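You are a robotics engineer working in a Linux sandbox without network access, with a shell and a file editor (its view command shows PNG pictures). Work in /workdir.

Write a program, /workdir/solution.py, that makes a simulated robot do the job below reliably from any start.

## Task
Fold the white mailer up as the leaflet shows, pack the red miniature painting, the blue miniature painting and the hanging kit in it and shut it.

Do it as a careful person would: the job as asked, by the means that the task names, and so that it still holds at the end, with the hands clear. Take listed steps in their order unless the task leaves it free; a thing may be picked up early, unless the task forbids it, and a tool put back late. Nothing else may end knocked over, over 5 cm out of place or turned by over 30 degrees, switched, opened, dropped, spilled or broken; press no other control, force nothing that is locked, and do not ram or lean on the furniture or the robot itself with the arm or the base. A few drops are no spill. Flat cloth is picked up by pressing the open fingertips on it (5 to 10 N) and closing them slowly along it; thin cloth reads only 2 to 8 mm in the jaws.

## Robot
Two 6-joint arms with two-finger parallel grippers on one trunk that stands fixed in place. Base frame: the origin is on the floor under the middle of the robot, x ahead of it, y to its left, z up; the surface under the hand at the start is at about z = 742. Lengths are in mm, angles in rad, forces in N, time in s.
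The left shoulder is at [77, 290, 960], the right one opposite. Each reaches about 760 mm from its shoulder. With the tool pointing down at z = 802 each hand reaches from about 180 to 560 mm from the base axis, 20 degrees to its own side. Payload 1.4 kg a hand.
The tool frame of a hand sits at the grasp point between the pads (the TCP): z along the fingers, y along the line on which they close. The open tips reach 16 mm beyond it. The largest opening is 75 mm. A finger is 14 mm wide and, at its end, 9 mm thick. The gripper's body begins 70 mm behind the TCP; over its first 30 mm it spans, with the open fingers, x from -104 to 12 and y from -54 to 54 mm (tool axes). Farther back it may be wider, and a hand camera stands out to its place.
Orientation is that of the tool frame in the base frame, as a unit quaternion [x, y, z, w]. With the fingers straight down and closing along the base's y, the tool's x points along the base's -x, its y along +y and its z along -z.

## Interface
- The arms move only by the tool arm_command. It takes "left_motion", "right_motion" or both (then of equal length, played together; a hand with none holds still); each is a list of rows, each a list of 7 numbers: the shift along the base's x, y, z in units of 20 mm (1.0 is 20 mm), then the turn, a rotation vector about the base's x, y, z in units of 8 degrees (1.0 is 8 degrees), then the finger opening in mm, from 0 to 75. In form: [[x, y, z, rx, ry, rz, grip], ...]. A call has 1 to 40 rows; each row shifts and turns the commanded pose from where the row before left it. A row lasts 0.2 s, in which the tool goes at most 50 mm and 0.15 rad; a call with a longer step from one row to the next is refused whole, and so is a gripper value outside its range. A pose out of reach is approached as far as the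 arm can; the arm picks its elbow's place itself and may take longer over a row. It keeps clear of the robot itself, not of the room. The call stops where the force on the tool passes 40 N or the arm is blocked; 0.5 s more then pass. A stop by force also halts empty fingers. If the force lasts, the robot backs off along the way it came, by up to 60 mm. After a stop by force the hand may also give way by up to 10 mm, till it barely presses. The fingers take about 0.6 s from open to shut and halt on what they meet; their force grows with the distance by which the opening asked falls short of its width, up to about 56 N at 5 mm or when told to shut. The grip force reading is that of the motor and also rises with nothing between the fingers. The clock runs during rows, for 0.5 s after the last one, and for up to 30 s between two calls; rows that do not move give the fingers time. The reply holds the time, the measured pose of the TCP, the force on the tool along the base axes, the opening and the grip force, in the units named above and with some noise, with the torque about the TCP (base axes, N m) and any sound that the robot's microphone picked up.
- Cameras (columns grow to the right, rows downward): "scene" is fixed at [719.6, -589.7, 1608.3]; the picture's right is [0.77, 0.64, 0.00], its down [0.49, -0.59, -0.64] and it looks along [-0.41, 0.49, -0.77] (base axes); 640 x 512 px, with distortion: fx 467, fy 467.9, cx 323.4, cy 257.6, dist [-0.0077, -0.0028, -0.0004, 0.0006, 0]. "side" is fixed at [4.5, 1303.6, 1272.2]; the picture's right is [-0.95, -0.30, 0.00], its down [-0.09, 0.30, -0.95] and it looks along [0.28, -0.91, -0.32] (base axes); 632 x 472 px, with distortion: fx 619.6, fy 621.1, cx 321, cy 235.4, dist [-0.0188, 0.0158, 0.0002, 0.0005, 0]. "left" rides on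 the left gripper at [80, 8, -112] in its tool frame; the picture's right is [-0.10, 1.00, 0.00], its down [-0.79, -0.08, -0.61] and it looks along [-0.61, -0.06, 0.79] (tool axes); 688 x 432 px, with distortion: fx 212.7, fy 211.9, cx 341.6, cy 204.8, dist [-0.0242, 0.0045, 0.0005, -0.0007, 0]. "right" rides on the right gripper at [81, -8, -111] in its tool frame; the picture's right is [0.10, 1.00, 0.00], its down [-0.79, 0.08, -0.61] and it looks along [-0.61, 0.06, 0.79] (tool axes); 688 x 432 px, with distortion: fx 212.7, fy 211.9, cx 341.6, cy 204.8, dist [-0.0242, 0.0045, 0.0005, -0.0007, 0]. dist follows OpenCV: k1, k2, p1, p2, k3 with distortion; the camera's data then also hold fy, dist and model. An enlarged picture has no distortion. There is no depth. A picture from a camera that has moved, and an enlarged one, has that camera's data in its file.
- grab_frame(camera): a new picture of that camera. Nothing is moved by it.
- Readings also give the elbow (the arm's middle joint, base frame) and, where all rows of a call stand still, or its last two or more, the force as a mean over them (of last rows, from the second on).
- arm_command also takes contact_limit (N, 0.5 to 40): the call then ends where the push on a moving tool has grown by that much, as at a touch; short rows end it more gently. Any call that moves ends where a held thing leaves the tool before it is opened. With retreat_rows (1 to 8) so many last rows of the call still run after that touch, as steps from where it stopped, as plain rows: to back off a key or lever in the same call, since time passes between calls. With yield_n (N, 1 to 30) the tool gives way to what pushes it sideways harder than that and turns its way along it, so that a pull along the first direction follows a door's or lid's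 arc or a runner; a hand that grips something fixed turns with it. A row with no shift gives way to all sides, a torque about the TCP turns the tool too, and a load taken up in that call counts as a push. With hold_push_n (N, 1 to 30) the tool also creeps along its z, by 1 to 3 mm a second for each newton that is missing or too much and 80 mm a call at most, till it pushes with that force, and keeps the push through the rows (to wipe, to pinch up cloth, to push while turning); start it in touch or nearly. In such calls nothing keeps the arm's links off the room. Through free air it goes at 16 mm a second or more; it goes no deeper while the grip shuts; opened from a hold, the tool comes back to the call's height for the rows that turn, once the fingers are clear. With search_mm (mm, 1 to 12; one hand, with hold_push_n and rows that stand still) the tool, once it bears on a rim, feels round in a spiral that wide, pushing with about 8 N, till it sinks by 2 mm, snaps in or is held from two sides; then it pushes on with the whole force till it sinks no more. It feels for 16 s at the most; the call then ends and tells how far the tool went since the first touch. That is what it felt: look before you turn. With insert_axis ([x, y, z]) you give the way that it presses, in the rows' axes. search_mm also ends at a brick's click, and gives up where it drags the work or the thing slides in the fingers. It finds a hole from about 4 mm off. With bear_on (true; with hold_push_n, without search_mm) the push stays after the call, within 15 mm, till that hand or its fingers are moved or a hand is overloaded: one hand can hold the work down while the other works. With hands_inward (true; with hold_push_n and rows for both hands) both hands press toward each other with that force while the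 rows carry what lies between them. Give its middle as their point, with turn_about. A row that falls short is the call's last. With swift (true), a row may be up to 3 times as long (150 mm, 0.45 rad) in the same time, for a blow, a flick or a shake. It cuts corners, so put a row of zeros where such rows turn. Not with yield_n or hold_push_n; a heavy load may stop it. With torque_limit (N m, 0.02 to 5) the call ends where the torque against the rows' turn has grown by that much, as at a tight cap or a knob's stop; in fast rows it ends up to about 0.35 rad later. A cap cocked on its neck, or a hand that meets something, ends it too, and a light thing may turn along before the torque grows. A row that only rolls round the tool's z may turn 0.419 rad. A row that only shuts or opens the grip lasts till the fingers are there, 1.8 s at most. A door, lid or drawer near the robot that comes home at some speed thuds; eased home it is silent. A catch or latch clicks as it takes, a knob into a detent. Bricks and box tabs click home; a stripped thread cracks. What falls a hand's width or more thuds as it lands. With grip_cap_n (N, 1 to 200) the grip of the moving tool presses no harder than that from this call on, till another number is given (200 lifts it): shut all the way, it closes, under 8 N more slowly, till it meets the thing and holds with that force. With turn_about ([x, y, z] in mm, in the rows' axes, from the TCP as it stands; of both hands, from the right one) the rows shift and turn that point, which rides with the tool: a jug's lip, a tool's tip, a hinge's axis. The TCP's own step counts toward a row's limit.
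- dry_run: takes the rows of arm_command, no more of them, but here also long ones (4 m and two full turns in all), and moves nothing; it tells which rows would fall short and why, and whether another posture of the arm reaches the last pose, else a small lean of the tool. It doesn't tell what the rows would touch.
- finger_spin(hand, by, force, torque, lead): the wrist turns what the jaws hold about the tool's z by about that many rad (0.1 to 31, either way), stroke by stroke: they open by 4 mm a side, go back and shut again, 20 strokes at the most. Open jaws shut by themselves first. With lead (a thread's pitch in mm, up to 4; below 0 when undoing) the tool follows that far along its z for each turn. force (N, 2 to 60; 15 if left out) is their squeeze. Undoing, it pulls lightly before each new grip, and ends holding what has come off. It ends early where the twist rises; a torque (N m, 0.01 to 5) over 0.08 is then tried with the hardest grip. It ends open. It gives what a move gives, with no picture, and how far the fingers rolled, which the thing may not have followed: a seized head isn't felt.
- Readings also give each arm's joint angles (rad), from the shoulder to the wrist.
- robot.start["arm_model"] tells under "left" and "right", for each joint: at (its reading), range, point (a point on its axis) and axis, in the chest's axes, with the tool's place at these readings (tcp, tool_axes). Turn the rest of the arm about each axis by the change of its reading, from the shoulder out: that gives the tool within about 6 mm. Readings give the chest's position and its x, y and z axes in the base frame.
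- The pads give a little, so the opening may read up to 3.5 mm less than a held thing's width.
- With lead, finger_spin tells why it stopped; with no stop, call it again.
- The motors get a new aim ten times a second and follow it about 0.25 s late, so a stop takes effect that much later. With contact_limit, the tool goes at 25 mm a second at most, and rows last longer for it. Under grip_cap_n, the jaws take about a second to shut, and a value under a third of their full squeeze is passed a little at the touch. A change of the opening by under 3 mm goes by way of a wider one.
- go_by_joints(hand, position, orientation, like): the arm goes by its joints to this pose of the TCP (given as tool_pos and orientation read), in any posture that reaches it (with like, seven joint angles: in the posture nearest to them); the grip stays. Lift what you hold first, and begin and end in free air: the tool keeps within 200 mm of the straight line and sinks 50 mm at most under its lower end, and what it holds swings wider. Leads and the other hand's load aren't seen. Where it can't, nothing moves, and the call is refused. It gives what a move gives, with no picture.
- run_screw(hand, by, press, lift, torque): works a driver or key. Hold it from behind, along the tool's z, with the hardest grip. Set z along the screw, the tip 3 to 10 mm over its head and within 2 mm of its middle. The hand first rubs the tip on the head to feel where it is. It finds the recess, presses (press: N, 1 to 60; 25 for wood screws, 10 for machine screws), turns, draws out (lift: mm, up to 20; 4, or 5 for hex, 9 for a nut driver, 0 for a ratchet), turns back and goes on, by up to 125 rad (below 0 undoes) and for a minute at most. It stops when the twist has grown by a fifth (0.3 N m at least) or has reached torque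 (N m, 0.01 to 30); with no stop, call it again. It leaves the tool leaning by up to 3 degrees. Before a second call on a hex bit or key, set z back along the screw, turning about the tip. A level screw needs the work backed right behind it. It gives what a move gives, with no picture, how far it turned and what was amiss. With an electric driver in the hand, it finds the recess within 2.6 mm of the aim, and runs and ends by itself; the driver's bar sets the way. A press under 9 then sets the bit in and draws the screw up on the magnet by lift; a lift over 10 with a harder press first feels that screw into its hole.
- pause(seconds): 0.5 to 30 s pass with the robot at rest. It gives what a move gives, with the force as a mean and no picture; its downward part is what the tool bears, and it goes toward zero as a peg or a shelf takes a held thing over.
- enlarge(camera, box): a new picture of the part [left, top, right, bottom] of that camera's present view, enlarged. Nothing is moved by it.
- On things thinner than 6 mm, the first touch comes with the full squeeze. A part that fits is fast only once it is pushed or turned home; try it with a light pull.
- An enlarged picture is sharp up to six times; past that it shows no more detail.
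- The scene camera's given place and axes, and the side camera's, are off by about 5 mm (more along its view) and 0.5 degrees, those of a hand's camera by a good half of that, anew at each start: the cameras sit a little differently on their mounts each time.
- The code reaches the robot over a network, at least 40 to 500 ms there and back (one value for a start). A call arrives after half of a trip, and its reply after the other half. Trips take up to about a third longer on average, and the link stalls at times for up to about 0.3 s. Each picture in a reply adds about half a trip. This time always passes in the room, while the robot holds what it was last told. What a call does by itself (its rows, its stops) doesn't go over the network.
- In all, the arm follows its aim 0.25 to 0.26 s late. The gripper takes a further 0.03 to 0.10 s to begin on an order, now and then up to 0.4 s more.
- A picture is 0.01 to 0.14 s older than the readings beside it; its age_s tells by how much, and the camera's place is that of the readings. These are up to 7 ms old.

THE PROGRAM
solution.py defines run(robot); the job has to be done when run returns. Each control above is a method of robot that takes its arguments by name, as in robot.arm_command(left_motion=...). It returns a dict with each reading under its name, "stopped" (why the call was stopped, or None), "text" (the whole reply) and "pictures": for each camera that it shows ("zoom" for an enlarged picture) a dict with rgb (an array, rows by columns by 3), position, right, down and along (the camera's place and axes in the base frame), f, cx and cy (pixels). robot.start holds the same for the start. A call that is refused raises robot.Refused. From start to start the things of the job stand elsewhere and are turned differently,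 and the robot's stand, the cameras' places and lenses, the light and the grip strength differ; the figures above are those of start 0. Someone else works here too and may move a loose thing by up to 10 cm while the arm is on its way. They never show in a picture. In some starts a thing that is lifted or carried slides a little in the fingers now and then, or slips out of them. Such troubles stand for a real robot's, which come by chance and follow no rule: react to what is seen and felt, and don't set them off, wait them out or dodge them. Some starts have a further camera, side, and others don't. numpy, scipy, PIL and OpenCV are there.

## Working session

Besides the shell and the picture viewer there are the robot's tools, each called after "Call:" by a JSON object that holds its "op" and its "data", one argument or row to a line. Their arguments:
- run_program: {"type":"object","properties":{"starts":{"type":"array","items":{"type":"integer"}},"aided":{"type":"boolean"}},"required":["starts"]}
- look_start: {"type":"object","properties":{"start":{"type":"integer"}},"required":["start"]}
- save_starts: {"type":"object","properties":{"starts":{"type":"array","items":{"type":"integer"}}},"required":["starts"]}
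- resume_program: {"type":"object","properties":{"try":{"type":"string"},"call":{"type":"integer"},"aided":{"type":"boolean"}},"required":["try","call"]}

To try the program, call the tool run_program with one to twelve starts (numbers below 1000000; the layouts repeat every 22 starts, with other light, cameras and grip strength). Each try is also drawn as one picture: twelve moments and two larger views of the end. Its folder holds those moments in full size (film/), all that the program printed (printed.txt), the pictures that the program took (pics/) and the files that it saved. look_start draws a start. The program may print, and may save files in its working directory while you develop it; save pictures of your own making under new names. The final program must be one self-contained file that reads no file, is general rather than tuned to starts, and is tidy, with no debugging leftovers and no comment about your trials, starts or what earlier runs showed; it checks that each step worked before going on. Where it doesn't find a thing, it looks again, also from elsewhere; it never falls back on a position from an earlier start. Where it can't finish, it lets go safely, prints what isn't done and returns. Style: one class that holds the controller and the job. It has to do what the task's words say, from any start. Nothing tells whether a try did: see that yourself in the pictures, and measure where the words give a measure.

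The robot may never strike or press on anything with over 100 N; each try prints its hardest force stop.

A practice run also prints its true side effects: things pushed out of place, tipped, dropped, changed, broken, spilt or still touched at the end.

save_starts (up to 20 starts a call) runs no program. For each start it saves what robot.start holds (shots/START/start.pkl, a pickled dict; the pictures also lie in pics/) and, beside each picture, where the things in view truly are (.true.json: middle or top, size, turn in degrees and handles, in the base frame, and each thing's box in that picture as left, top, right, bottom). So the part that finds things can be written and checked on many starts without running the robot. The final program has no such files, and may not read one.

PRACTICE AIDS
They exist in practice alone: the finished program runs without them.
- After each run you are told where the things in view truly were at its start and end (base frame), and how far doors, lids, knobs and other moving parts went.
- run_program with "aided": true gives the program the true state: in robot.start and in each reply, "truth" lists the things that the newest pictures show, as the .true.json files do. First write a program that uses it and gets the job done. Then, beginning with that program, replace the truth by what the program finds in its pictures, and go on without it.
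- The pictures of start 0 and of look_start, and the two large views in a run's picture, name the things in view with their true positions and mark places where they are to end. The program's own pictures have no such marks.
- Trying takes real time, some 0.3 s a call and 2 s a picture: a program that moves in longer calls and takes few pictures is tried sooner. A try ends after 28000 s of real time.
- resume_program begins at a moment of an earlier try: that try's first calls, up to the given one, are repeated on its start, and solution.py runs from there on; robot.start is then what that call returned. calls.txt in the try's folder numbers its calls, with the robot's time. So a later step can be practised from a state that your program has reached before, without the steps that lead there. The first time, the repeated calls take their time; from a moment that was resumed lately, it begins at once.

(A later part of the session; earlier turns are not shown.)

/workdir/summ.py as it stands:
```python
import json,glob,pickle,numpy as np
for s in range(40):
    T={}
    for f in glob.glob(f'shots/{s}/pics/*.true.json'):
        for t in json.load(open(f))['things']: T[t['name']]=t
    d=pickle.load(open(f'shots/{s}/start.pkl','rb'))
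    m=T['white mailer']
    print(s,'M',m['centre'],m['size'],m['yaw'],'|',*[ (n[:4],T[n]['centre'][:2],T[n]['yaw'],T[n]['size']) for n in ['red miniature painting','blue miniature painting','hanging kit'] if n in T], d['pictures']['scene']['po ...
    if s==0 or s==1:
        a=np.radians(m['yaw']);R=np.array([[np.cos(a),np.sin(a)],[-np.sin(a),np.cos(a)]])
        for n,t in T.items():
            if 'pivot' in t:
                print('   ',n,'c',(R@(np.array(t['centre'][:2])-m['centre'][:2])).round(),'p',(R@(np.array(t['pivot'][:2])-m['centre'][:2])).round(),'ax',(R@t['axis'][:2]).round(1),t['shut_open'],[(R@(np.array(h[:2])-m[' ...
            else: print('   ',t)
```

View /tmp/m0.png

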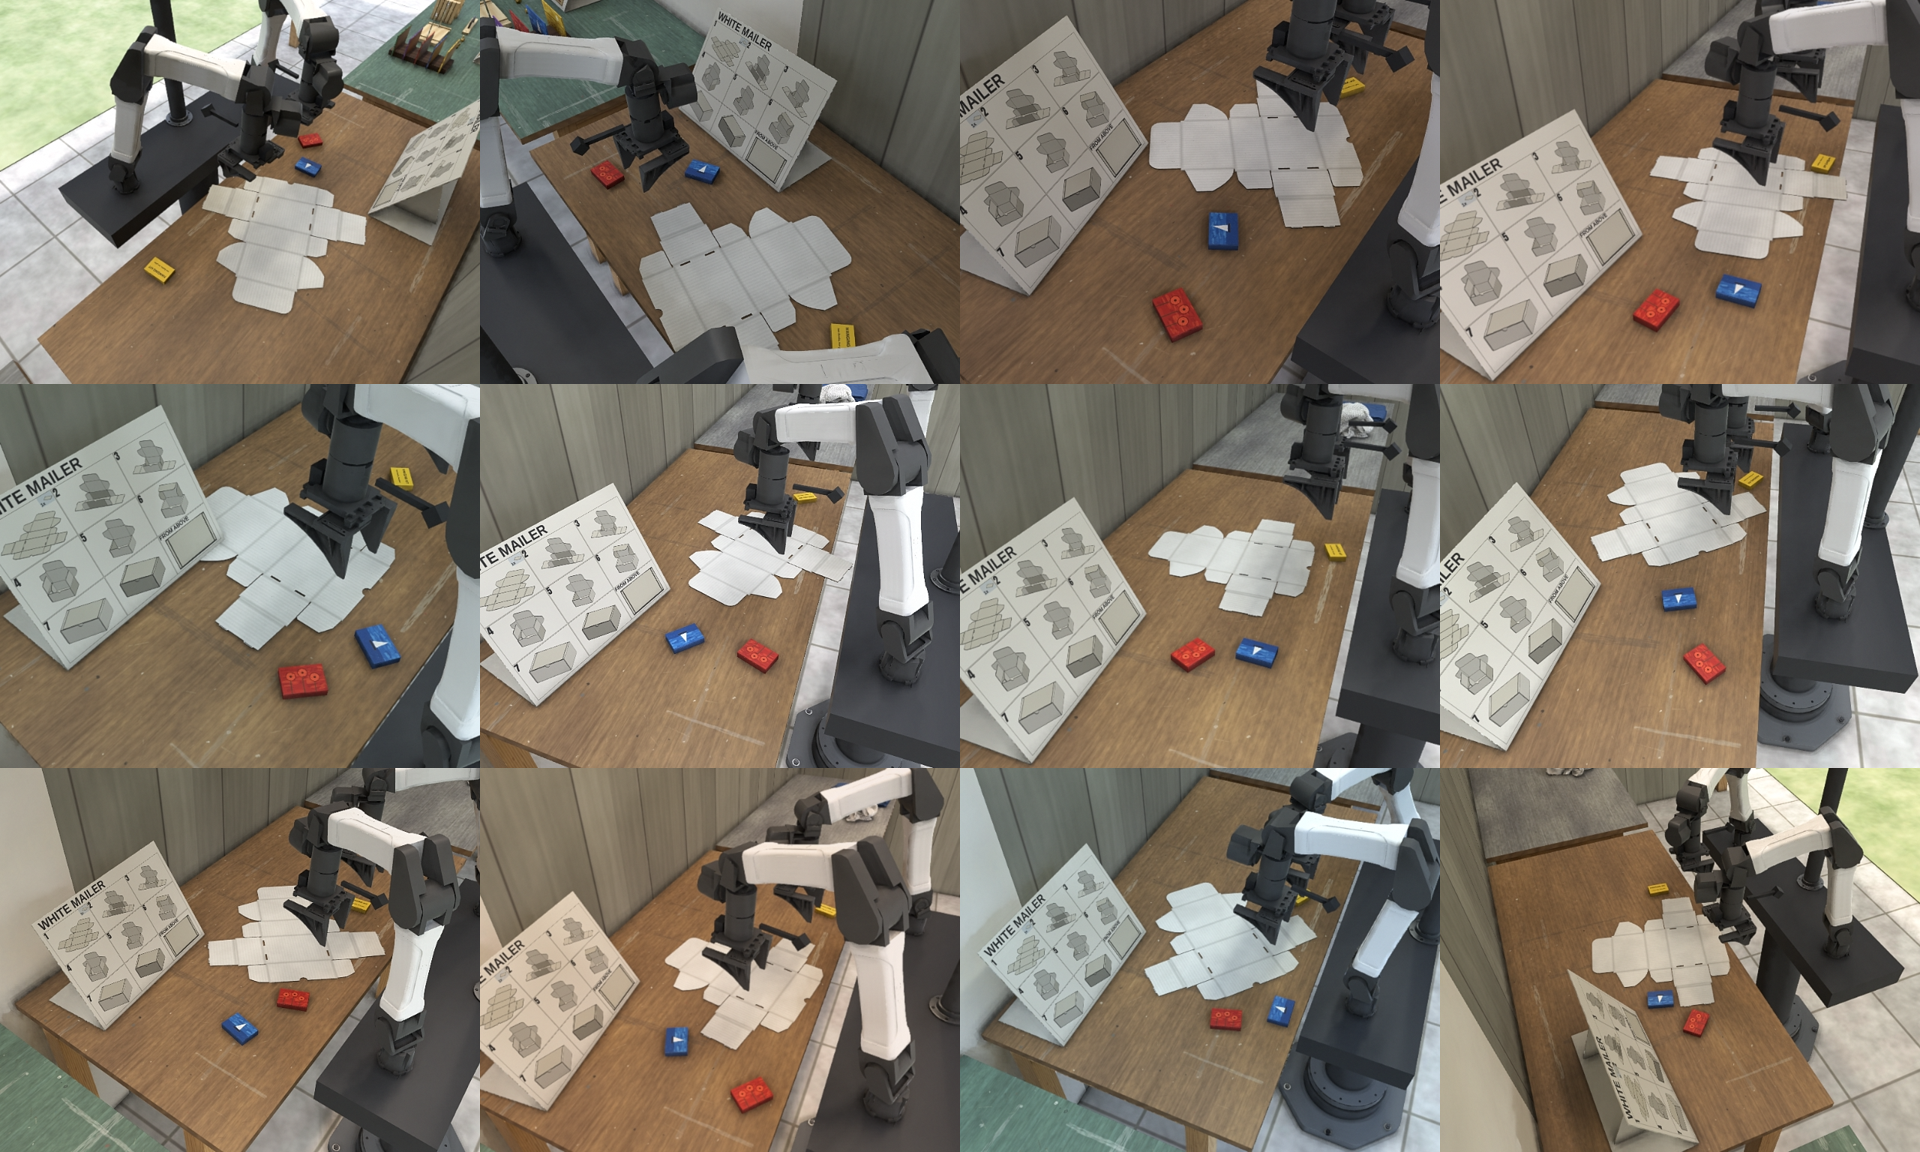

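View /tmp/m1.png

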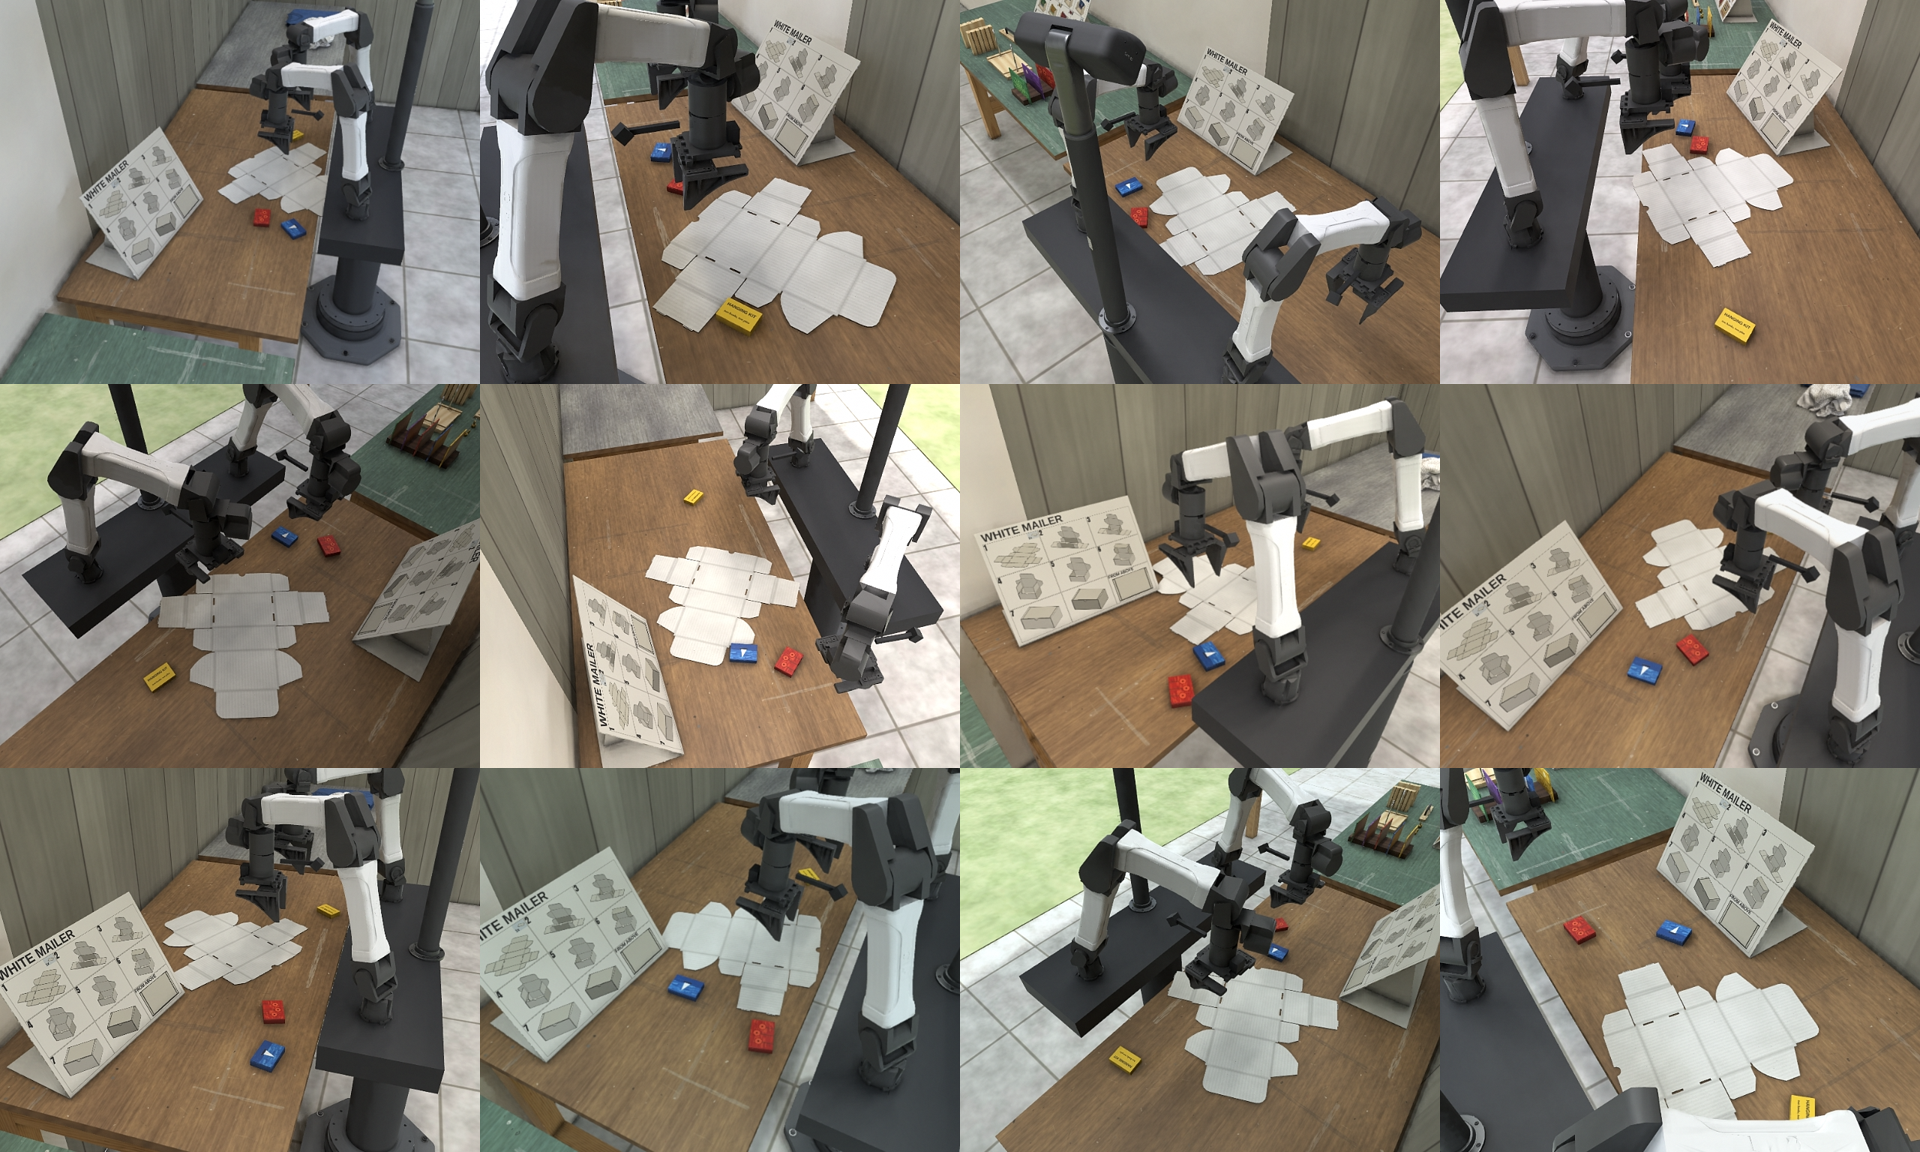

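```bash
cd /workdir; cat > solution.py <<'E'
import numpy as np
from PIL import Image
def run(robot):
    def z(cam,box,name):
        r=robot.enlarge(camera=cam,box=box)
        p=r['pictures']['zoom']
        print(name,{k:v for k,v in p.items() if k!='rgb'},p['rgb'].shape)
        Image.fromarray(p['rgb']).save(name+'.png')
    print(robot.start['truth'])
    z('scene',[0,140,270,360],'leaf')
    z('scene',[10,170,130,270],'leaf1')
    z('scene',[110,150,230,250],'leaf2')
    z('scene',[40,250,160,350],'leaf3')
    z('scene',[140,220,260,320],'leaf4')
    print([a for a in dir(robot) if not a.startswith('_')])
E
python3 -c "import mujoco;print(mujoco.__version__)"; which gcc g++ cc; python3 -m pip list 2>/dev/null | head -50
```

```text
3.10.0which: no gcc in (/usr/local/sbin:/usr/local/bin:/usr/sbin:/usr/bin:/sbin:/bin)
which: no g++ in (/usr/local/sbin:/usr/local/bin:/usr/sbin:/usr/bin:/sbin:/bin)
which: no cc in (/usr/local/sbin:/usr/local/bin:/usr/sbin:/usr/bin:/sbin:/bin)
```

Call:
{"op": "run_program", "data": {
  "starts": [18],
  "aided": true
}}

```text
start 18: the program ran to its end; ended at 2 s after 5 calls; force stops 0; side effects: none; picture: runs/003_start18/film.png
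truly, at the start (base frame, mm): white mailer middle [413.0, 9.0, 744.0], turned -85.0 degrees; red miniature painting middle [258.0, 377.0, 750.0], turned 145.0 degrees; white mailer inside top [417.0, 9.0, 745.0], turned -85.0 degrees; blue miniature painting middle [290.0, 258.0, 750.0], turned 162.0 degrees; hanging kit middle [423.0, -422.0, 750.0], turned -80.0 degrees; white mailer right front ear middle [333.0, -114.0, 744.0], turned to 0.4 degrees (shut 90.0, open 0.0); white mailer left inner wall middle [394.0, 217.0, 744.0], turned to 0.0 degrees (shut 90.0, open 0.0); white mailer left wall top middle [398.0, 178.0, 744.0], turned to -0.0 degrees (shut 90.0, open 0.0); white mailer front wall middle [321.0, 1.0, 744.0], turned to 0.2 degrees (shut 90.0, open 0.0); white mailer left outer wall middle [402.0, 139.0, 744.0], turned to 0.0 degrees (shut 90.0, open 0.0); white mailer right outer wall middle [425.0, -120.0, 744.0], turned to -0.0 degrees (shut 90.0, open 0.0); white mailer left front ear middle [312.0, 115.0, 744.0], turned to 0.3 degrees (shut 90.0, open 0.0); white mailer right wall top middle [429.0, -160.0, 744.0], turned to 0.0 degrees (shut 90.0, open 0.0); white mailer right inner wall middle [433.0, -199.0, 744.0], turned to 0.1 degrees (shut 90.0, open 0.0); white mailer left back ear middle [494.0, 132.0, 744.0], turned to 0.5 degrees (shut 90.0, open 0.0); white mailer right back ear middle [515.0, -97.0, 744.0], turned to 0.3 degrees (shut 90.0, open 0.0)
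truly, at the end (base frame, mm): white mailer middle [413.0, 9.0, 744.0], turned -85.0 degrees; red miniature painting middle [258.0, 377.0, 750.0], turned 145.0 degrees; white mailer inside top [417.0, 9.0, 745.0], turned -85.0 degrees; blue miniature painting middle [290.0, 258.0, 750.0], turned 162.0 degrees; hanging kit middle [423.0, -422.0, 750.0], turned -80.0 degrees; white mailer right front ear middle [333.0, -114.0, 744.0], turned to 0.4 degrees (shut 90.0, open 0.0); white mailer left inner wall middle [394.0, 217.0, 744.0], turned to 0.0 degrees (shut 90.0, open 0.0); white mailer left wall top middle [398.0, 178.0, 744.0], turned to -0.0 degrees (shut 90.0, open 0.0); white mailer front wall middle [321.0, 1.0, 744.0], turned to 0.2 degrees (shut 90.0, open 0.0); white mailer right outer wall middle [425.0, -120.0, 744.0], turned to -0.0 degrees (shut 90.0, open 0.0); white mailer left outer wall middle [402.0, 139.0, 744.0], turned to 0.0 degrees (shut 90.0, open 0.0); white mailer left front ear middle [312.0, 115.0, 744.0], turned to 0.3 degrees (shut 90.0, open 0.0); white mailer right wall top middle [429.0, -160.0, 744.0], turned to 0.0 degrees (shut 90.0, open 0.0); white mailer right inner wall middle [433.0, -199.0, 744.0], turned to 0.1 degrees (shut 90.0, open 0.0); white mailer left back ear middle [494.0, 132.0, 744.0], turned to 0.5 degrees (shut 90.0, open 0.0); white mailer right back ear middle [515.0, -97.0, 744.0], turned to 0.3 degrees (shut 90.0, open 0.0)
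truly, parts that move: white mailer right front ear turns from 90 (shut) to 0 (open) degrees: 0.4 at the start, 0.4 to 0.4 on the way, 0.4 at the end; white mailer left inner wall turns from 90 (shut) to 0 (open) degrees: 0 at the start, 0 to 0 on the way, 0 at the end; white mailer left wall top turns from 90 (shut) to 0 (open) degrees: -0 at the start, -0 to -0 on the way, -0 at the end; white mailer front wall turns from 90 (shut) to 0 (open) degrees: 0.2 at the start, 0.2 to 0.2 on the way, 0.2 at the end; white mailer left outer wall turns from 90 (shut) to 0 (open) degrees: 0 at the start, 0 to 0 on the way, 0 at the end; white mailer right outer wall turns from 90 (shut) to 0 (open) degrees: -0 at the start, -0 to -0 on the way, -0 at the end; white mailer left front ear turns from 90 (shut) to 0 (open) degrees: 0.3 at the start, 0.3 to 0.3 on the way, 0.3 at the end; white mailer right wall top turns from 90 (shut) to 0 (open) degrees: 0 at the start, 0 to 0 on the way, 0 at the end
turns', 'axis': [-1.0, -0.09, 0.0], 'pivot': [422.0, -84.0, 744.0], 'now': -0.0, 'shut_open': [90.0, 0.0]}, {'name': 'white mailer left front ear', 'centre': [312.0, 115.0, 744.0], 'handles': [[314.0, 135.0, 744.0]], 'moves': 'turns', 'axis': [1.0, 0.09, 0.0], 'pivot': [312.0, 90.0, 744.0], 'now': 0.3, 'shut_open': [90.0, 0.0]}, {'name': 'white mailer right wall top', 'centre': [429.0, -160.0, 744.0], 'moves': 'turns', 'axis': [-1.0, -0.09, 0.0], 'pivot': [429.0, -156.0, 743.0], 'now': 0.0, 'shut_open': [90.0, 0.0]}, {'name': 'white mailer right inner wall', 'centre': [433.0, -199.0, 744.0], 'handles': [[435.0, -227.0, 744.0]], 'moves': 'turns', 'axis': [-1.0, -0.09, 0.0], 'pivot': [429.0, -163.0, 744.0], 'now': 0.1, 'shut_open': [90.0, 0.0]}, {'name': 'white mailer left back ear', 'centre':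 [494.0, 132.0, 744.0], 'handles': [[489.0, 151.0, 744.0]], 'moves': 'turns', 'axis': [1.0, 0.09, 0.0], 'pivot': [499.0, 107.0, 743.0], 'now': 0.5, 'shut_open': [90.0, 0.0]}, {'name': 'white mailer right back ear', 'centre': [515.0, -97.0, 744.0], 'handles': [[513.0, -117.0, 744.0]], 'moves': 'turns', 'axis': [-1.0, -0.09, 0.0], 'pivot': [515.0, -72.0, 743.0], 'now': 0.3, 'shut_open': [90.0, 0.0]}]
leaf {'position': array([-170. ,  730.9, 1432. ]), 'right': array([-0.7059, -0.7083,  0.    ]), 'down': array([-0.3935,  0.3922, -0.8315]), 'along': array([ 0.589 , -0.5869, -0.5555]), 'f': 1159.3, 'cx': 758.4, 'cy': 273.3, 'age_s': 0.099} (512, 640, 3)
leaf1 {'position': array([-170. ,  730.9, 1432. ]), 'right': array([-0.7059, -0.7083,  0.    ]), 'down': array([-0.3935,  0.3922, -0.8315]), 'along': array([ 0.589 , -0.5869, -0.5555]), 'f': 2551.0, 'cx': 1618.5, 'cy': 448.1, 'age_s': 0.06} (512, 640, 3)
leaf2 {'position': array([-170. ,  730.9, 1432. ]), 'right': array([-0.7059, -0.7083,  0.    ]), 'down': array([-0.3935,  0.3922, -0.8315]), 'along': array([ 0.589 , -0.5869, -0.5555]), 'f': 2557.3, 'cx': 1106.5, 'cy': 550.8, 'age_s': 0.067} (512, 640, 3)
leaf3 {'position': array([-170. ,  730.9, 1432. ]), 'right': array([-0.7059, -0.7083,  0.    ]), 'down': array([-0.3935,  0.3922, -0.8315]), 'along': array([ 0.589 , -0.5869, -0.5555]), 'f': 2551.0, 'cx': 1464.3, 'cy': 38.7, 'age_s': 0.095} (512, 640, 3)
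leaf4 {'position': array([-170. ,  730.9, 1432. ]), 'right': array([-0.7059, -0.7083,  0.    ]), 'down': array([-0.3935,  0.3922, -0.8315]), 'along': array([ 0.589 , -0.5869, -0.5555]), 'f': 2557.3, 'cx': 952.4, 'cy': 192.3, 'age_s': 0.094} (512, 640, 3)
['Refused', 'start']
```

```bash
cd /workdir; ls -R runs/003_start18; cat runs/003_start18/calls.txt; python3 -c "
from PIL import Image
W=Image.new('RGB',(1280,1024))
for i in range(4): W.paste(Image.open(f'runs/003_start18/leaf{i+1}.png'),((i%2)*640,(i//2)*512))
W.save('/tmp/l.png')"
```

```text
runs/003_start18:
calls.txt
film
film.png
leaf.png
leaf1.png
leaf2.png
leaf3.png
leaf4.png
pics
printed.txt
solution.py

runs/003_start18/film:
00_0s.png
01_0s.png
02_0s.png
03_0s.png
04_0s.png
05_0s.png
06_2s.png
07_2s.png
08_2s.png
09_2s.png
10_2s.png
11_2s.png

runs/003_start18/pics:
000_left.json
000_left.png
000_right.json
000_right.png
000_scene.json
000_scene.png
000_side.json
000_side.png
001_zoom.json
001_zoom.png
002_zoom.json
002_zoom.png
003_zoom.json
003_zoom.png
004_zoom.json
004_zoom.png
005_zoom.json
005_zoom.png
1 0.1 s enlarge
2 0.6 s enlarge
3 1.2 s enlarge
4 1.6 s enlarge
5 2.0 s enlarge
```

View /tmp/l.png

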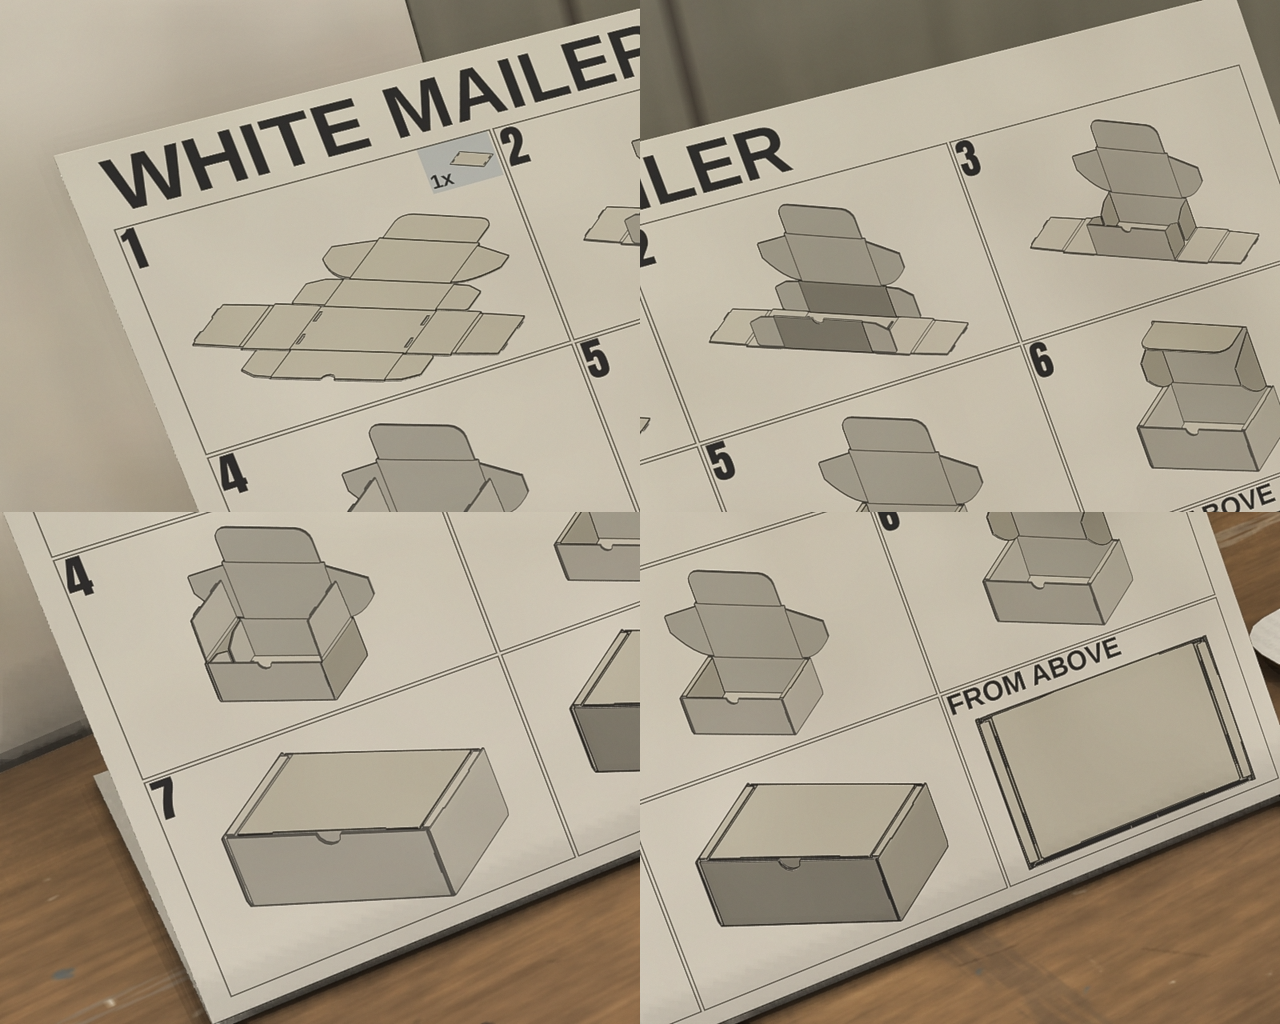

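View /workdir/runs/003_start18/film.png

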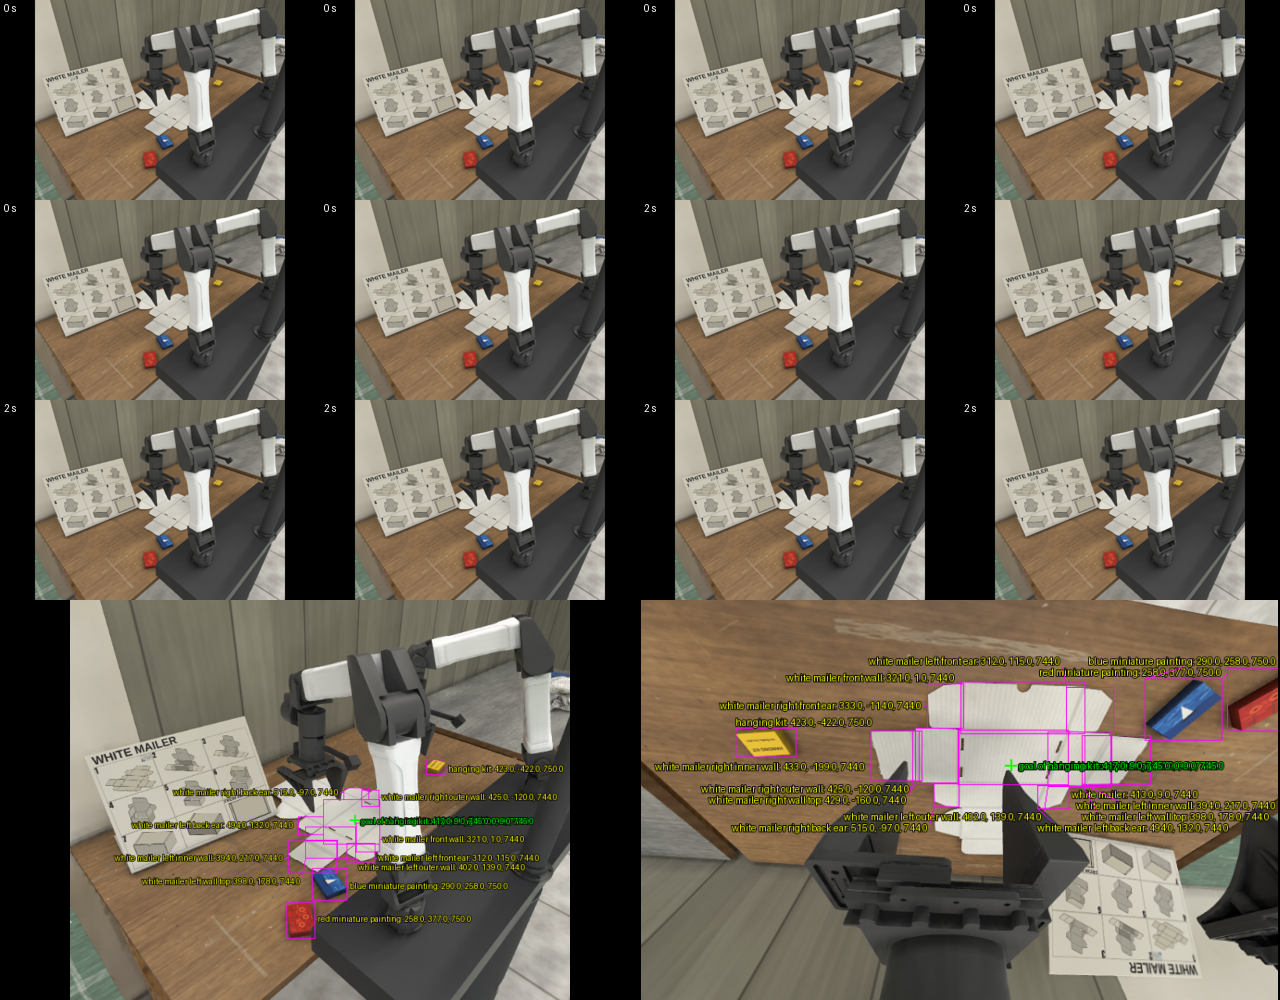

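```bash
cd /workdir; cat > solution.py <<'E'
import numpy as np, time, os, sys, pickle
from PIL import Image
def run(robot):
    print(os.getcwd(), os.path.exists('/workdir/summ.py'), sys.version)
    def show(r,tag):
        print(tag,round(time.time()-t0,1),r['time'],r['stopped'],r.get('left_tool_pos'),r.get('left_orientation'),r.get('left_ft_force'),r.get('right_tool_pos'),list(r['pictures']))
    t0=time.time()
    show(robot.start,'start')
    Z=[0,0,0,0,0,0,75]
    r=robot.arm_command(left_motion=[Z]*2); show(r,'zero'); print(r['text'], list(r))
    r=robot.arm_command(left_motion=[Z]*2); show(r,'zero')
    r=robot.arm_command(left_motion=[[0,1,0,0,0,0,75]]*10,right_motion=[[0,-1,0,0,0,0,75]]*10); show(r,'y+200')
    r=robot.arm_command(left_motion=[Z]*2); show(r,'zero')
    r=robot.pause(seconds=1); show(r,'pause')
    r=robot.dry_run(left_motion=[[20,0,0,0,0,0,75]]); print(r['text'],list(r))
    r=robot.grab_frame(camera='scene'); print(r['text'],list(r),time.time()-t0)
    r=robot.enlarge(camera='scene',box=[250,200,500,400]); print(r['text'],list(r),time.time()-t0)
    r=robot.enlarge(camera='left',box=[150,130,550,380]); print(r['text'],list(r),time.time()-t0)
E
```

```text
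(no output)
```

Call:
{"op": "run_program", "data": {
  "starts": [1]
}}

```text
start 1: the program ran to its end; ended at 8 s after 9 calls; force stops 0; side effects: none; picture: runs/004_start1/film.png
truly, at the start (base frame, mm): white mailer middle [373.0, 16.0, 743.0], turned -101.0 degrees; red miniature painting middle [353.0, 446.0, 750.0], turned 94.0 degrees; white mailer inside top [377.0, 15.0, 745.0], turned -101.0 degrees; blue miniature painting middle [550.0, 308.0, 750.0], turned -60.0 degrees; hanging kit middle [497.0, -234.0, 750.0], turned -132.0 degrees; white mailer left front ear middle [304.0, 146.0, 743.0], turned to -0.0 degrees (shut 90.0, open 0.0); white mailer left inner wall middle [411.0, 221.0, 743.0], turned to 0.0 degrees (shut 90.0, open 0.0); white mailer left wall top middle [404.0, 183.0, 743.0], turned to 0.0 degrees (shut 90.0, open 0.0); white mailer left outer wall middle [397.0, 144.0, 743.0], turned to -0.0 degrees (shut 90.0, open 0.0); white mailer left back ear middle [484.0, 112.0, 743.0], turned to 0.0 degrees (shut 90.0, open 0.0); white mailer front wall middle [282.0, 33.0, 743.0], turned to 0.0 degrees (shut 90.0, open 0.0); white mailer right inner wall middle [334.0, -190.0, 743.0], turned to 0.0 degrees (shut 90.0, open 0.0); white mailer back wall middle [464.0, -1.0, 743.0], turned to -0.0 degrees (shut 90.0, open 0.0); white mailer right wall top middle [342.0, -151.0, 743.0], turned to 0.0 degrees (shut 90.0, open 0.0); white mailer left lid wing middle [574.0, 89.0, 743.0], turned to 0.0 degrees (shut 90.0, open 0.0); white mailer right front ear middle [262.0, -81.0, 743.0], turned to -0.0 degrees (shut 90.0, open 0.0)
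truly, at the end (base frame, mm): white mailer middle [373.0, 16.0, 743.0], turned -101.0 degrees; red miniature painting middle [353.0, 446.0, 750.0], turned 94.0 degrees; white mailer inside top [377.0, 15.0, 745.0], turned -101.0 degrees; blue miniature painting middle [550.0, 308.0, 750.0], turned -60.0 degrees; hanging kit middle [497.0, -234.0, 750.0], turned -132.0 degrees; white mailer left inner wall middle [411.0, 221.0, 743.0], turned to 0.0 degrees (shut 90.0, open 0.0); white mailer left wall top middle [404.0, 183.0, 743.0], turned to 0.0 degrees (shut 90.0, open 0.0); white mailer left front ear middle [304.0, 146.0, 743.0], turned to -0.0 degrees (shut 90.0, open 0.0); white mailer left outer wall middle [397.0, 144.0, 743.0], turned to -0.0 degrees (shut 90.0, open 0.0); white mailer left back ear middle [484.0, 112.0, 743.0], turned to 0.0 degrees (shut 90.0, open 0.0); leaflet middle [748.0, 352.0, 875.0], turned -88.0 degrees; white mailer front wall middle [282.0, 33.0, 743.0], turned to 0.0 degrees (shut 90.0, open 0.0)
truly, parts that move: white mailer left front ear turns from 90 (shut) to 0 (open) degrees: -0 at the start, -0 to -0 on the way, -0 at the end; white mailer left inner wall turns from 90 (shut) to 0 (open) degrees: 0 at the start, 0 to 0 on the way, 0 at the end; white mailer left wall top turns from 90 (shut) to 0 (open) degrees: 0 at the start, 0 to 0 on the way, 0 at the end; white mailer left outer wall turns from 90 (shut) to 0 (open) degrees: -0 at the start, -0 to -0 on the way, -0 at the end; white mailer left back ear turns from 90 (shut) to 0 (open) degrees: 0 at the start, 0 to 0 on the way, 0 at the end; white mailer front wall turns from 90 (shut) to 0 (open) degrees: 0 at the start, 0 to 0 on the way, 0 at the end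; white mailer right inner wall turns from 90 (shut) to 0 (open) degrees: 0 at the start, 0 to 0 on the way, 0 at the end; white mailer back wall turns from 90 (shut) to 0 (open) degrees: -0 at the start, -0 to -0 on the way, -0 at the end
 -415.4, 952.6] ['scene', 'right', 'left', 'side']
zero 0.9 1.0 None [330.0, 217.0, 954.7] [0.0, 1.0, -0.003, 0.001] [-0.2, -0.2, 0.2] [290.8, -415.3, 952.7] []
time: 1.0
left_tool_pos: [330.0, 217.0, 954.7]
left_orientation: [0.0, 1.0, -0.003, 0.001]
left_ft_force: [-0.2, -0.2, 0.2]
left_mean force: [0.2, -0.01, 0.17]
left_wrist_torque: [0.01, -0.02, 0.02]
left_width: 75.2
left_finger_force: 0.0
left_joint angles: [0.257, 0.202, 0.0, 1.703, 1.234, 1.566, 0.255]
left_elbow: [131.7, 283.4, 1218.7]
right_tool_pos: [290.8, -415.3, 952.7]
right_orientation: [0.002, 1.0, -0.009, -0.003]
right_ft_force: [0.4, 0.3, 0.0]
right_mean force: [0.02, -0.15, -0.09]
right_wrist_torque: [0.0, 0.0, -0.02]
right_width: 75.1
right_finger_force: 0.1
right_joint angles: [-0.387, 0.105, 0.0, 1.826, 1.211, 1.59, -0.384]
right_elbow: [104.4, -317.1, 1223.1]
left joints allow a turn about the tool's z of: [2.443, -1.745]
chest position: [0.0, -0.2, 960.1]
chest axes: [[1.0, 0.0, 0.0], [0.0, 1.0, 0.0], [0.0, 0.0, 1.0]] ['stopped', 'text', 'time', 'left_tool_pos', 'left_orientation', 'left_ft_force', 'left_mean force', 'left_wrist_torque', 'left_width', 'left_finger_force', 'left_joint angles', 'left_elbow', 'right_tool_pos', 'right_orientation', 'right_ft_force', 'right_mean force', 'right_wrist_torque', 'right_width', 'right_finger_force', 'right_joint angles', 'right_elbow', "left joints allow a turn about the tool's z of", 'chest position', 'chest axes', 'pictures']
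zero 1.8 2.0 None [330.0, 217.0, 954.7] [0.0, 1.0, -0.003, 0.001] [0.8, 0.3, 0.0] [290.8, -415.3, 952.7] []
y+200 3.9 4.6 None [328.9, 419.5, 954.5] [-0.001, 1.0, 0.004, 0.002] [-2.8, -1.7, -0.9] [290.7, -615.8, 953.0] []
zero 4.8 5.5 None [329.0, 419.4, 954.5] [-0.001, 1.0, 0.004, 0.002] [-1.2, -1.1, -1.3] [290.9, -615.9, 953.2] []
pause 6.7 7.1 None [329.0, 419.4, 954.5] [-0.001, 1.0, 0.004, 0.002] [-1.9, -0.5, 0.7] [290.9, -616.0, 953.2] []
left hand would fall short: row 1 (row 1: joint 4 at its end (1 is at the shoulder); short by 269.0 mm and 0.0 rad; no clear posture reaches the last pose from here) ['stopped', 'text', 'left hand would fall short', 'pictures']
taken ['stopped', 'text', 'taken', 'pictures'] 8.533813953399658
2.56 times; it has an f, cx and cy of its own ['stopped', 'text', '2.56 times; it has an f, cx and cy of its own', 'pictures'] 9.718693494796753
1.67 times; it has an f, cx and cy of its own ['stopped', 'text', '1.67 times; it has an f, cx and cy of its own', 'pictures'] 10.763041734695435
```

```bash
cd /workdir; head -c 600 runs/004_start1/printed.txt; ls runs/004_start1/pics; python3 -c "
from PIL import Image
import glob
W=Image.new('RGB',(1330,512))
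f=sorted(glob.glob('runs/004_start1/pics/*zoom.png'))
for i in range(2): W.paste(Image.open(f[i]),(i*640,0))
W.save('/tmp/l.png')"
```

```text
/workdir/runs/004_start1 True 3.13.15 (main, Aug  5 2026, 12:25:43) [GCC 15.3.0]
start 0.0 0.0 None [330.0, 216.7, 954.7] [0.001, 1.0, -0.003, 0.001] [-0.2, 0.5, -1.1] [290.7, -415.4, 952.6] ['scene', 'right', 'left', 'side']
zero 0.9 1.0 None [330.0, 217.0, 954.7] [0.0, 1.0, -0.003, 0.001] [-0.2, -0.2, 0.2] [290.8, -415.3, 952.7] []
time: 1.0
left_tool_pos: [330.0, 217.0, 954.7]
left_orientation: [0.0, 1.0, -0.003, 0.001]
left_ft_force: [-0.2, -0.2, 0.2]
left_mean force: [0.2, -0.01, 0.17]
left_wrist_torque: [0.01, -0.02, 0.02]
left_width: 75.2
left_finger_force: 0.0
left_joint angles: [0.257000_left.json
000_left.png
000_right.json
000_right.png
000_scene.json
000_scene.png
000_side.json
000_side.png
008_scene.json
008_scene.png
009_zoom.json
009_zoom.png
010_zoom.json
010_zoom.png
```

View /tmp/l.png

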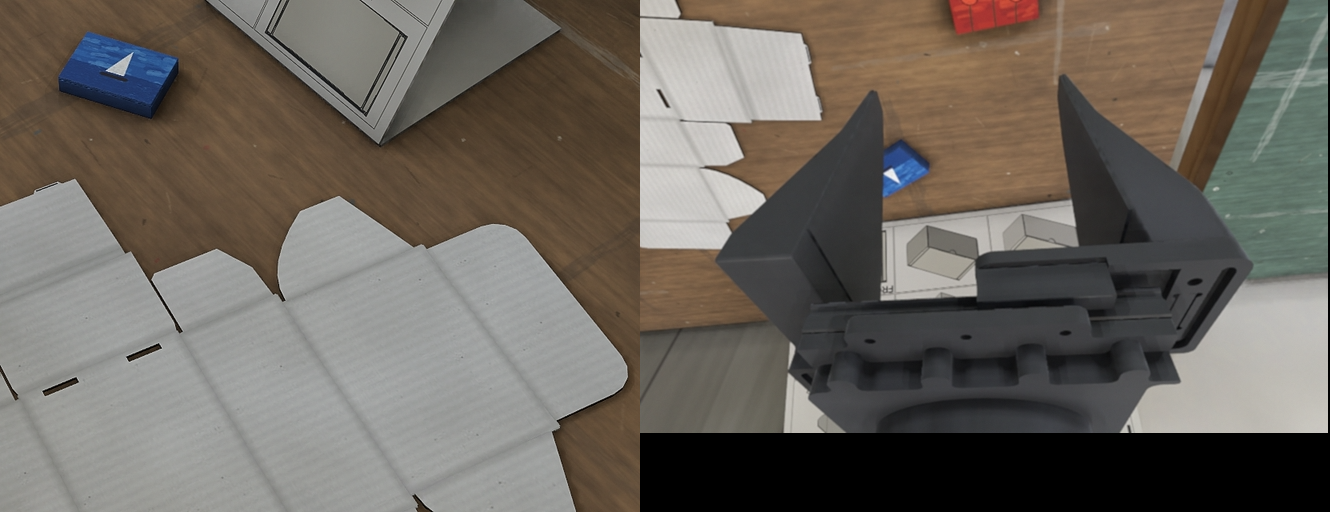

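```bash
mkdir -p /workdir/dev; cd /workdir; cat > dev/lib.py <<'E'
import numpy as np, pickle, cv2, time
from scipy.spatial.transform import Rotation as Rot
np.set_printoptions(precision=1,suppress=True,linewidth=160)
def rv(v): return Rot.from_rotvec(v).as_matrix()
def logR(R): return Rot.from_matrix(R).as_rotvec()
def Rz(d): return rv([0,0,np.radians(d)])
def Rx(d): return rv([np.radians(d),0,0])
def Ry(d): return rv([0,np.radians(d),0])
DOWN=np.diag([-1.,1,-1])
def T(R,p):
    M=np.eye(4);M[:3,:3]=R;M[:3,3]=p;return M
def camT(p):
    R=np.array([p['right'],p['down'],p['along']]).T
    u,_,v=np.linalg.svd(R);return T(u@v,p['position'])
def project(p,X,C=None):
    C=camT(p) if C is None else C
    Y=(np.atleast_2d(X)-C[:3,3])@C[:3,:3]
    x,y=Y[:,0]/Y[:,2],Y[:,1]/Y[:,2]
    if 'dist' in p:
        k1,k2,p1,p2,k3=p['dist'];r=x*x+y*y;g=1+k1*r+k2*r*r+k3*r**3
        x,y=x*g+2*p1*x*y+p2*(r+2*x*x),y*g+p1*(r+2*y*y)+2*p2*x*y
    return np.c_[p['f']*x+p['cx'],p.get('fy',p['f'])*y+p['cy']]
class Arm:
    def __init__(s,model,chest):
        s.at=np.array(model['at']);s.rng=np.array(model['range']);s.pt=np.array(model['point'])+chest;s.ax=np.array(model['axis'])
        R=np.array(model['tool_axes']).T;u,_,v=np.linalg.svd(R)
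        s.T0=T(u@v,np.array(model['tcp'])+chest);s.J=[0,1,3,4,5,6]
    def fk(s,q,jac=False):
        M=np.eye(4);A=[];P=[]
        for j in s.J:
            a=s.ax[j]/np.linalg.norm(s.ax[j])
            A.append(M[:3,:3]@a);P.append(M[:3,:3]@s.pt[j]+M[:3,3])
            R=rv(a*(q[j]-s.at[j]));M=M@T(R,s.pt[j]-R@s.pt[j])
        M=M@s.T0
        if jac:
            A=np.array(A);P=np.array(P)
            return M,np.vstack([np.cross(A,M[:3,3]-P).T,A.T]),P
        return M
    def ik(s,G,q0,n=40):
        q=np.array(q0,float)
        for i in range(n):
            M,J,_=s.fk(q,True)
            e=np.r_[G[:3,3]-M[:3,3],200*logR(G[:3,:3]@M[:3,:3].T)];J[3:]*=200
            if np.linalg.norm(e)<0.05:break
            d=np.linalg.solve(J.T@J+25*np.eye(6),J.T@e);d*=min(1,0.4/np.abs(d).max())
            q[s.J]+=d;q=np.clip(q,s.rng[:,0],s.rng[:,1])
        return q,np.linalg.norm(e)
class Dev:
    def __init__(s,robot,model=None):
        s.r=robot;s.last=robot.start;s.log=[];s.pics=[]
        st=robot.start
        if 'arm_model' not in st: st=model
        s.arm={h:Arm(st['arm_model'][h],np.array(st['chest position'])) for h in('left','right')}
        s.cmd={h:s.pose(h) for h in('left','right')};s.grip={h:min(75,s.last[h+'_width']) for h in s.cmd}
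    def pose(s,h,r=None):
        r=r or s.last
        return T(Rot.from_quat(r[h+'_orientation']).as_matrix(),r[h+'_tool_pos'])
    def rows(s,h,goals,step=25,turn=0.12):
        out=[];A=s.cmd[h];g=s.grip[h]
        for G in goals:
            if isinstance(G,tuple):G,g=G
            d=G[:3,3]-A[:3,3];w=logR(G[:3,:3]@A[:3,:3].T)
            n=int(max(1,np.ceil(np.linalg.norm(d)/step),np.ceil(np.linalg.norm(w)/turn)))
            out+=[[*(d/n/20),*(np.degrees(w)/n/8),g]]*n;A=G
        return out
    def send(s,rows,tag='',quiet=False,**kw):
        n=max(len(v) for v in rows.values())
        for h in rows: rows[h]=rows[h]+[[0]*6+[rows[h][-1][6]]]*(n-len(rows[h]))
        for i in range(0,n,40):
            r=s.r.arm_command(**{h+'_motion':[[float(x) for x in w] for w in v[i:i+40]] for h,v in rows.items()},**kw);s.last=r
            for h,v in rows.items():
                for w in v[i:i+40]:
                    s.cmd[h]=T(rv(np.radians(np.array(w[3:6])*8))@s.cmd[h][:3,:3],s.cmd[h][:3,3]+20*np.array(w[:3]));s.grip[h]=w[6]
            if r['stopped']:
                for h in rows:s.cmd[h]=s.pose(h)
                break
        s.log.append((tag,{k:v for k,v in r.items() if k!='pictures'},{h:s.cmd[h].copy() for h in s.cmd}))
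        if not quiet or r['stopped']:
            print(f"[{r['time']}] {tag}",*[f"{h[0]}:{np.array(r[h+'_tool_pos'])} e{s.pose(h)[:3,3]-s.cmd[h][:3,3]} F{np.array(r.get(h+'_mean force',r[h+'_ft_force']))} w{r[h+'_width']}" for h in rows],r['stopped'] or '',[l for l in r['text'].split('\n') if 'sound' in l or 'short' in l or 'hear' in l] or '')
        return r
    def go(s,left=None,right=None,tag='',step=25,turn=0.12,**kw):
        rows={h:s.rows(h,g if isinstance(g,list) else [g],step,turn) for h,g in(('left',left),('right',right)) if g is not None}
        return s.send(rows,tag,**kw)
    def pic(s,cam,box=None,tag=''):
        r=s.r.grab_frame(camera=cam) if box is None else s.r.enlarge(camera=cam,box=[int(b) for b in box])
        p=list(r['pictures'].values())[0];p=dict(p,cam=cam,tag=tag,truth=r.get('truth'),state={k:v for k,v in s.last.items() if k not in('pictures','truth','text')})
        s.pics.append(p);return p
    def zoom_at(s,cam,X,size,tag=''):
        p=s.fixed[cam];u=project(p,X)[0];d=np.linalg.norm(np.array(X)-p['position']);w=size*p['f']/d/2
        H,W=p['rgb'].shape[:2];h=w*H/W
        u=np.clip(u,[w,h],[W-w,H-h])
        return s.pic(cam,[u[0]-w,u[1]-h,u[0]+w,u[1]+h],tag)
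    def save(s): pickle.dump(dict(log=s.log,pics=s.pics),open('data.pkl','wb'))
E
cat > solution.py <<'E'
import sys; sys.path.insert(0,'/workdir/dev')
from lib import *
def run(robot):
    d=Dev(robot); d.fixed=robot.start['pictures']
    m=[t for t in robot.start['truth'] if t['name']=='white mailer'][0]
    M=T(Rz(m['yaw']),[*m['centre'][:2],742])
    d.go(left=T(DOWN,[300,480,950]),right=T(Rz(-40)@DOWN,[150,-600,950]),tag='aside')
    d.zoom_at('scene',(M@[0,80,0,1])[:3],640,'all')
    for x,y in [(-170,0),(0,-60),(170,0),(-80,120),(80,120),(-70,240),(70,240),(-100,-80),(100,-80)]:
        d.zoom_at('scene',(M@[x,y,0,1])[:3],240,'tile')
    # hand-camera views
    for h,sg in(('left',1),('right',-1)):
        for (x,y,z,yaw,pit,rol) in [(330,60,900,0,0,0),(330,60,900,-40,20,0),(420,0,860,-40,0,0),(420,0,860,-90,0,0),(420,0,860,20,0,0),(300,0,820,0,0,0),(500,100,860,-40,-20,0),(400,80,860,0,0,30),(400,80,860,0,0,-30),(280,0,850,0,-40,0)]:
            G=T(Rz(sg*yaw)@Rx(sg*rol)@Ry(pit)@DOWN,[x,sg*y,z])
            d.go(**{h:G},tag=h)
            d.pic(h,tag='view')
            if yaw in (0,-90) and pit==0 and rol==0: d.zoom_at('scene',G[:3,3]+[0,0,50],260,'grip');d.zoom_at('side',G[:3,3]+[0,0,50],260,'grip')
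        d.go(**{h:T(DOWN,[300,sg*480,950])})
    d.save()
E
```

```text
(no output)
```

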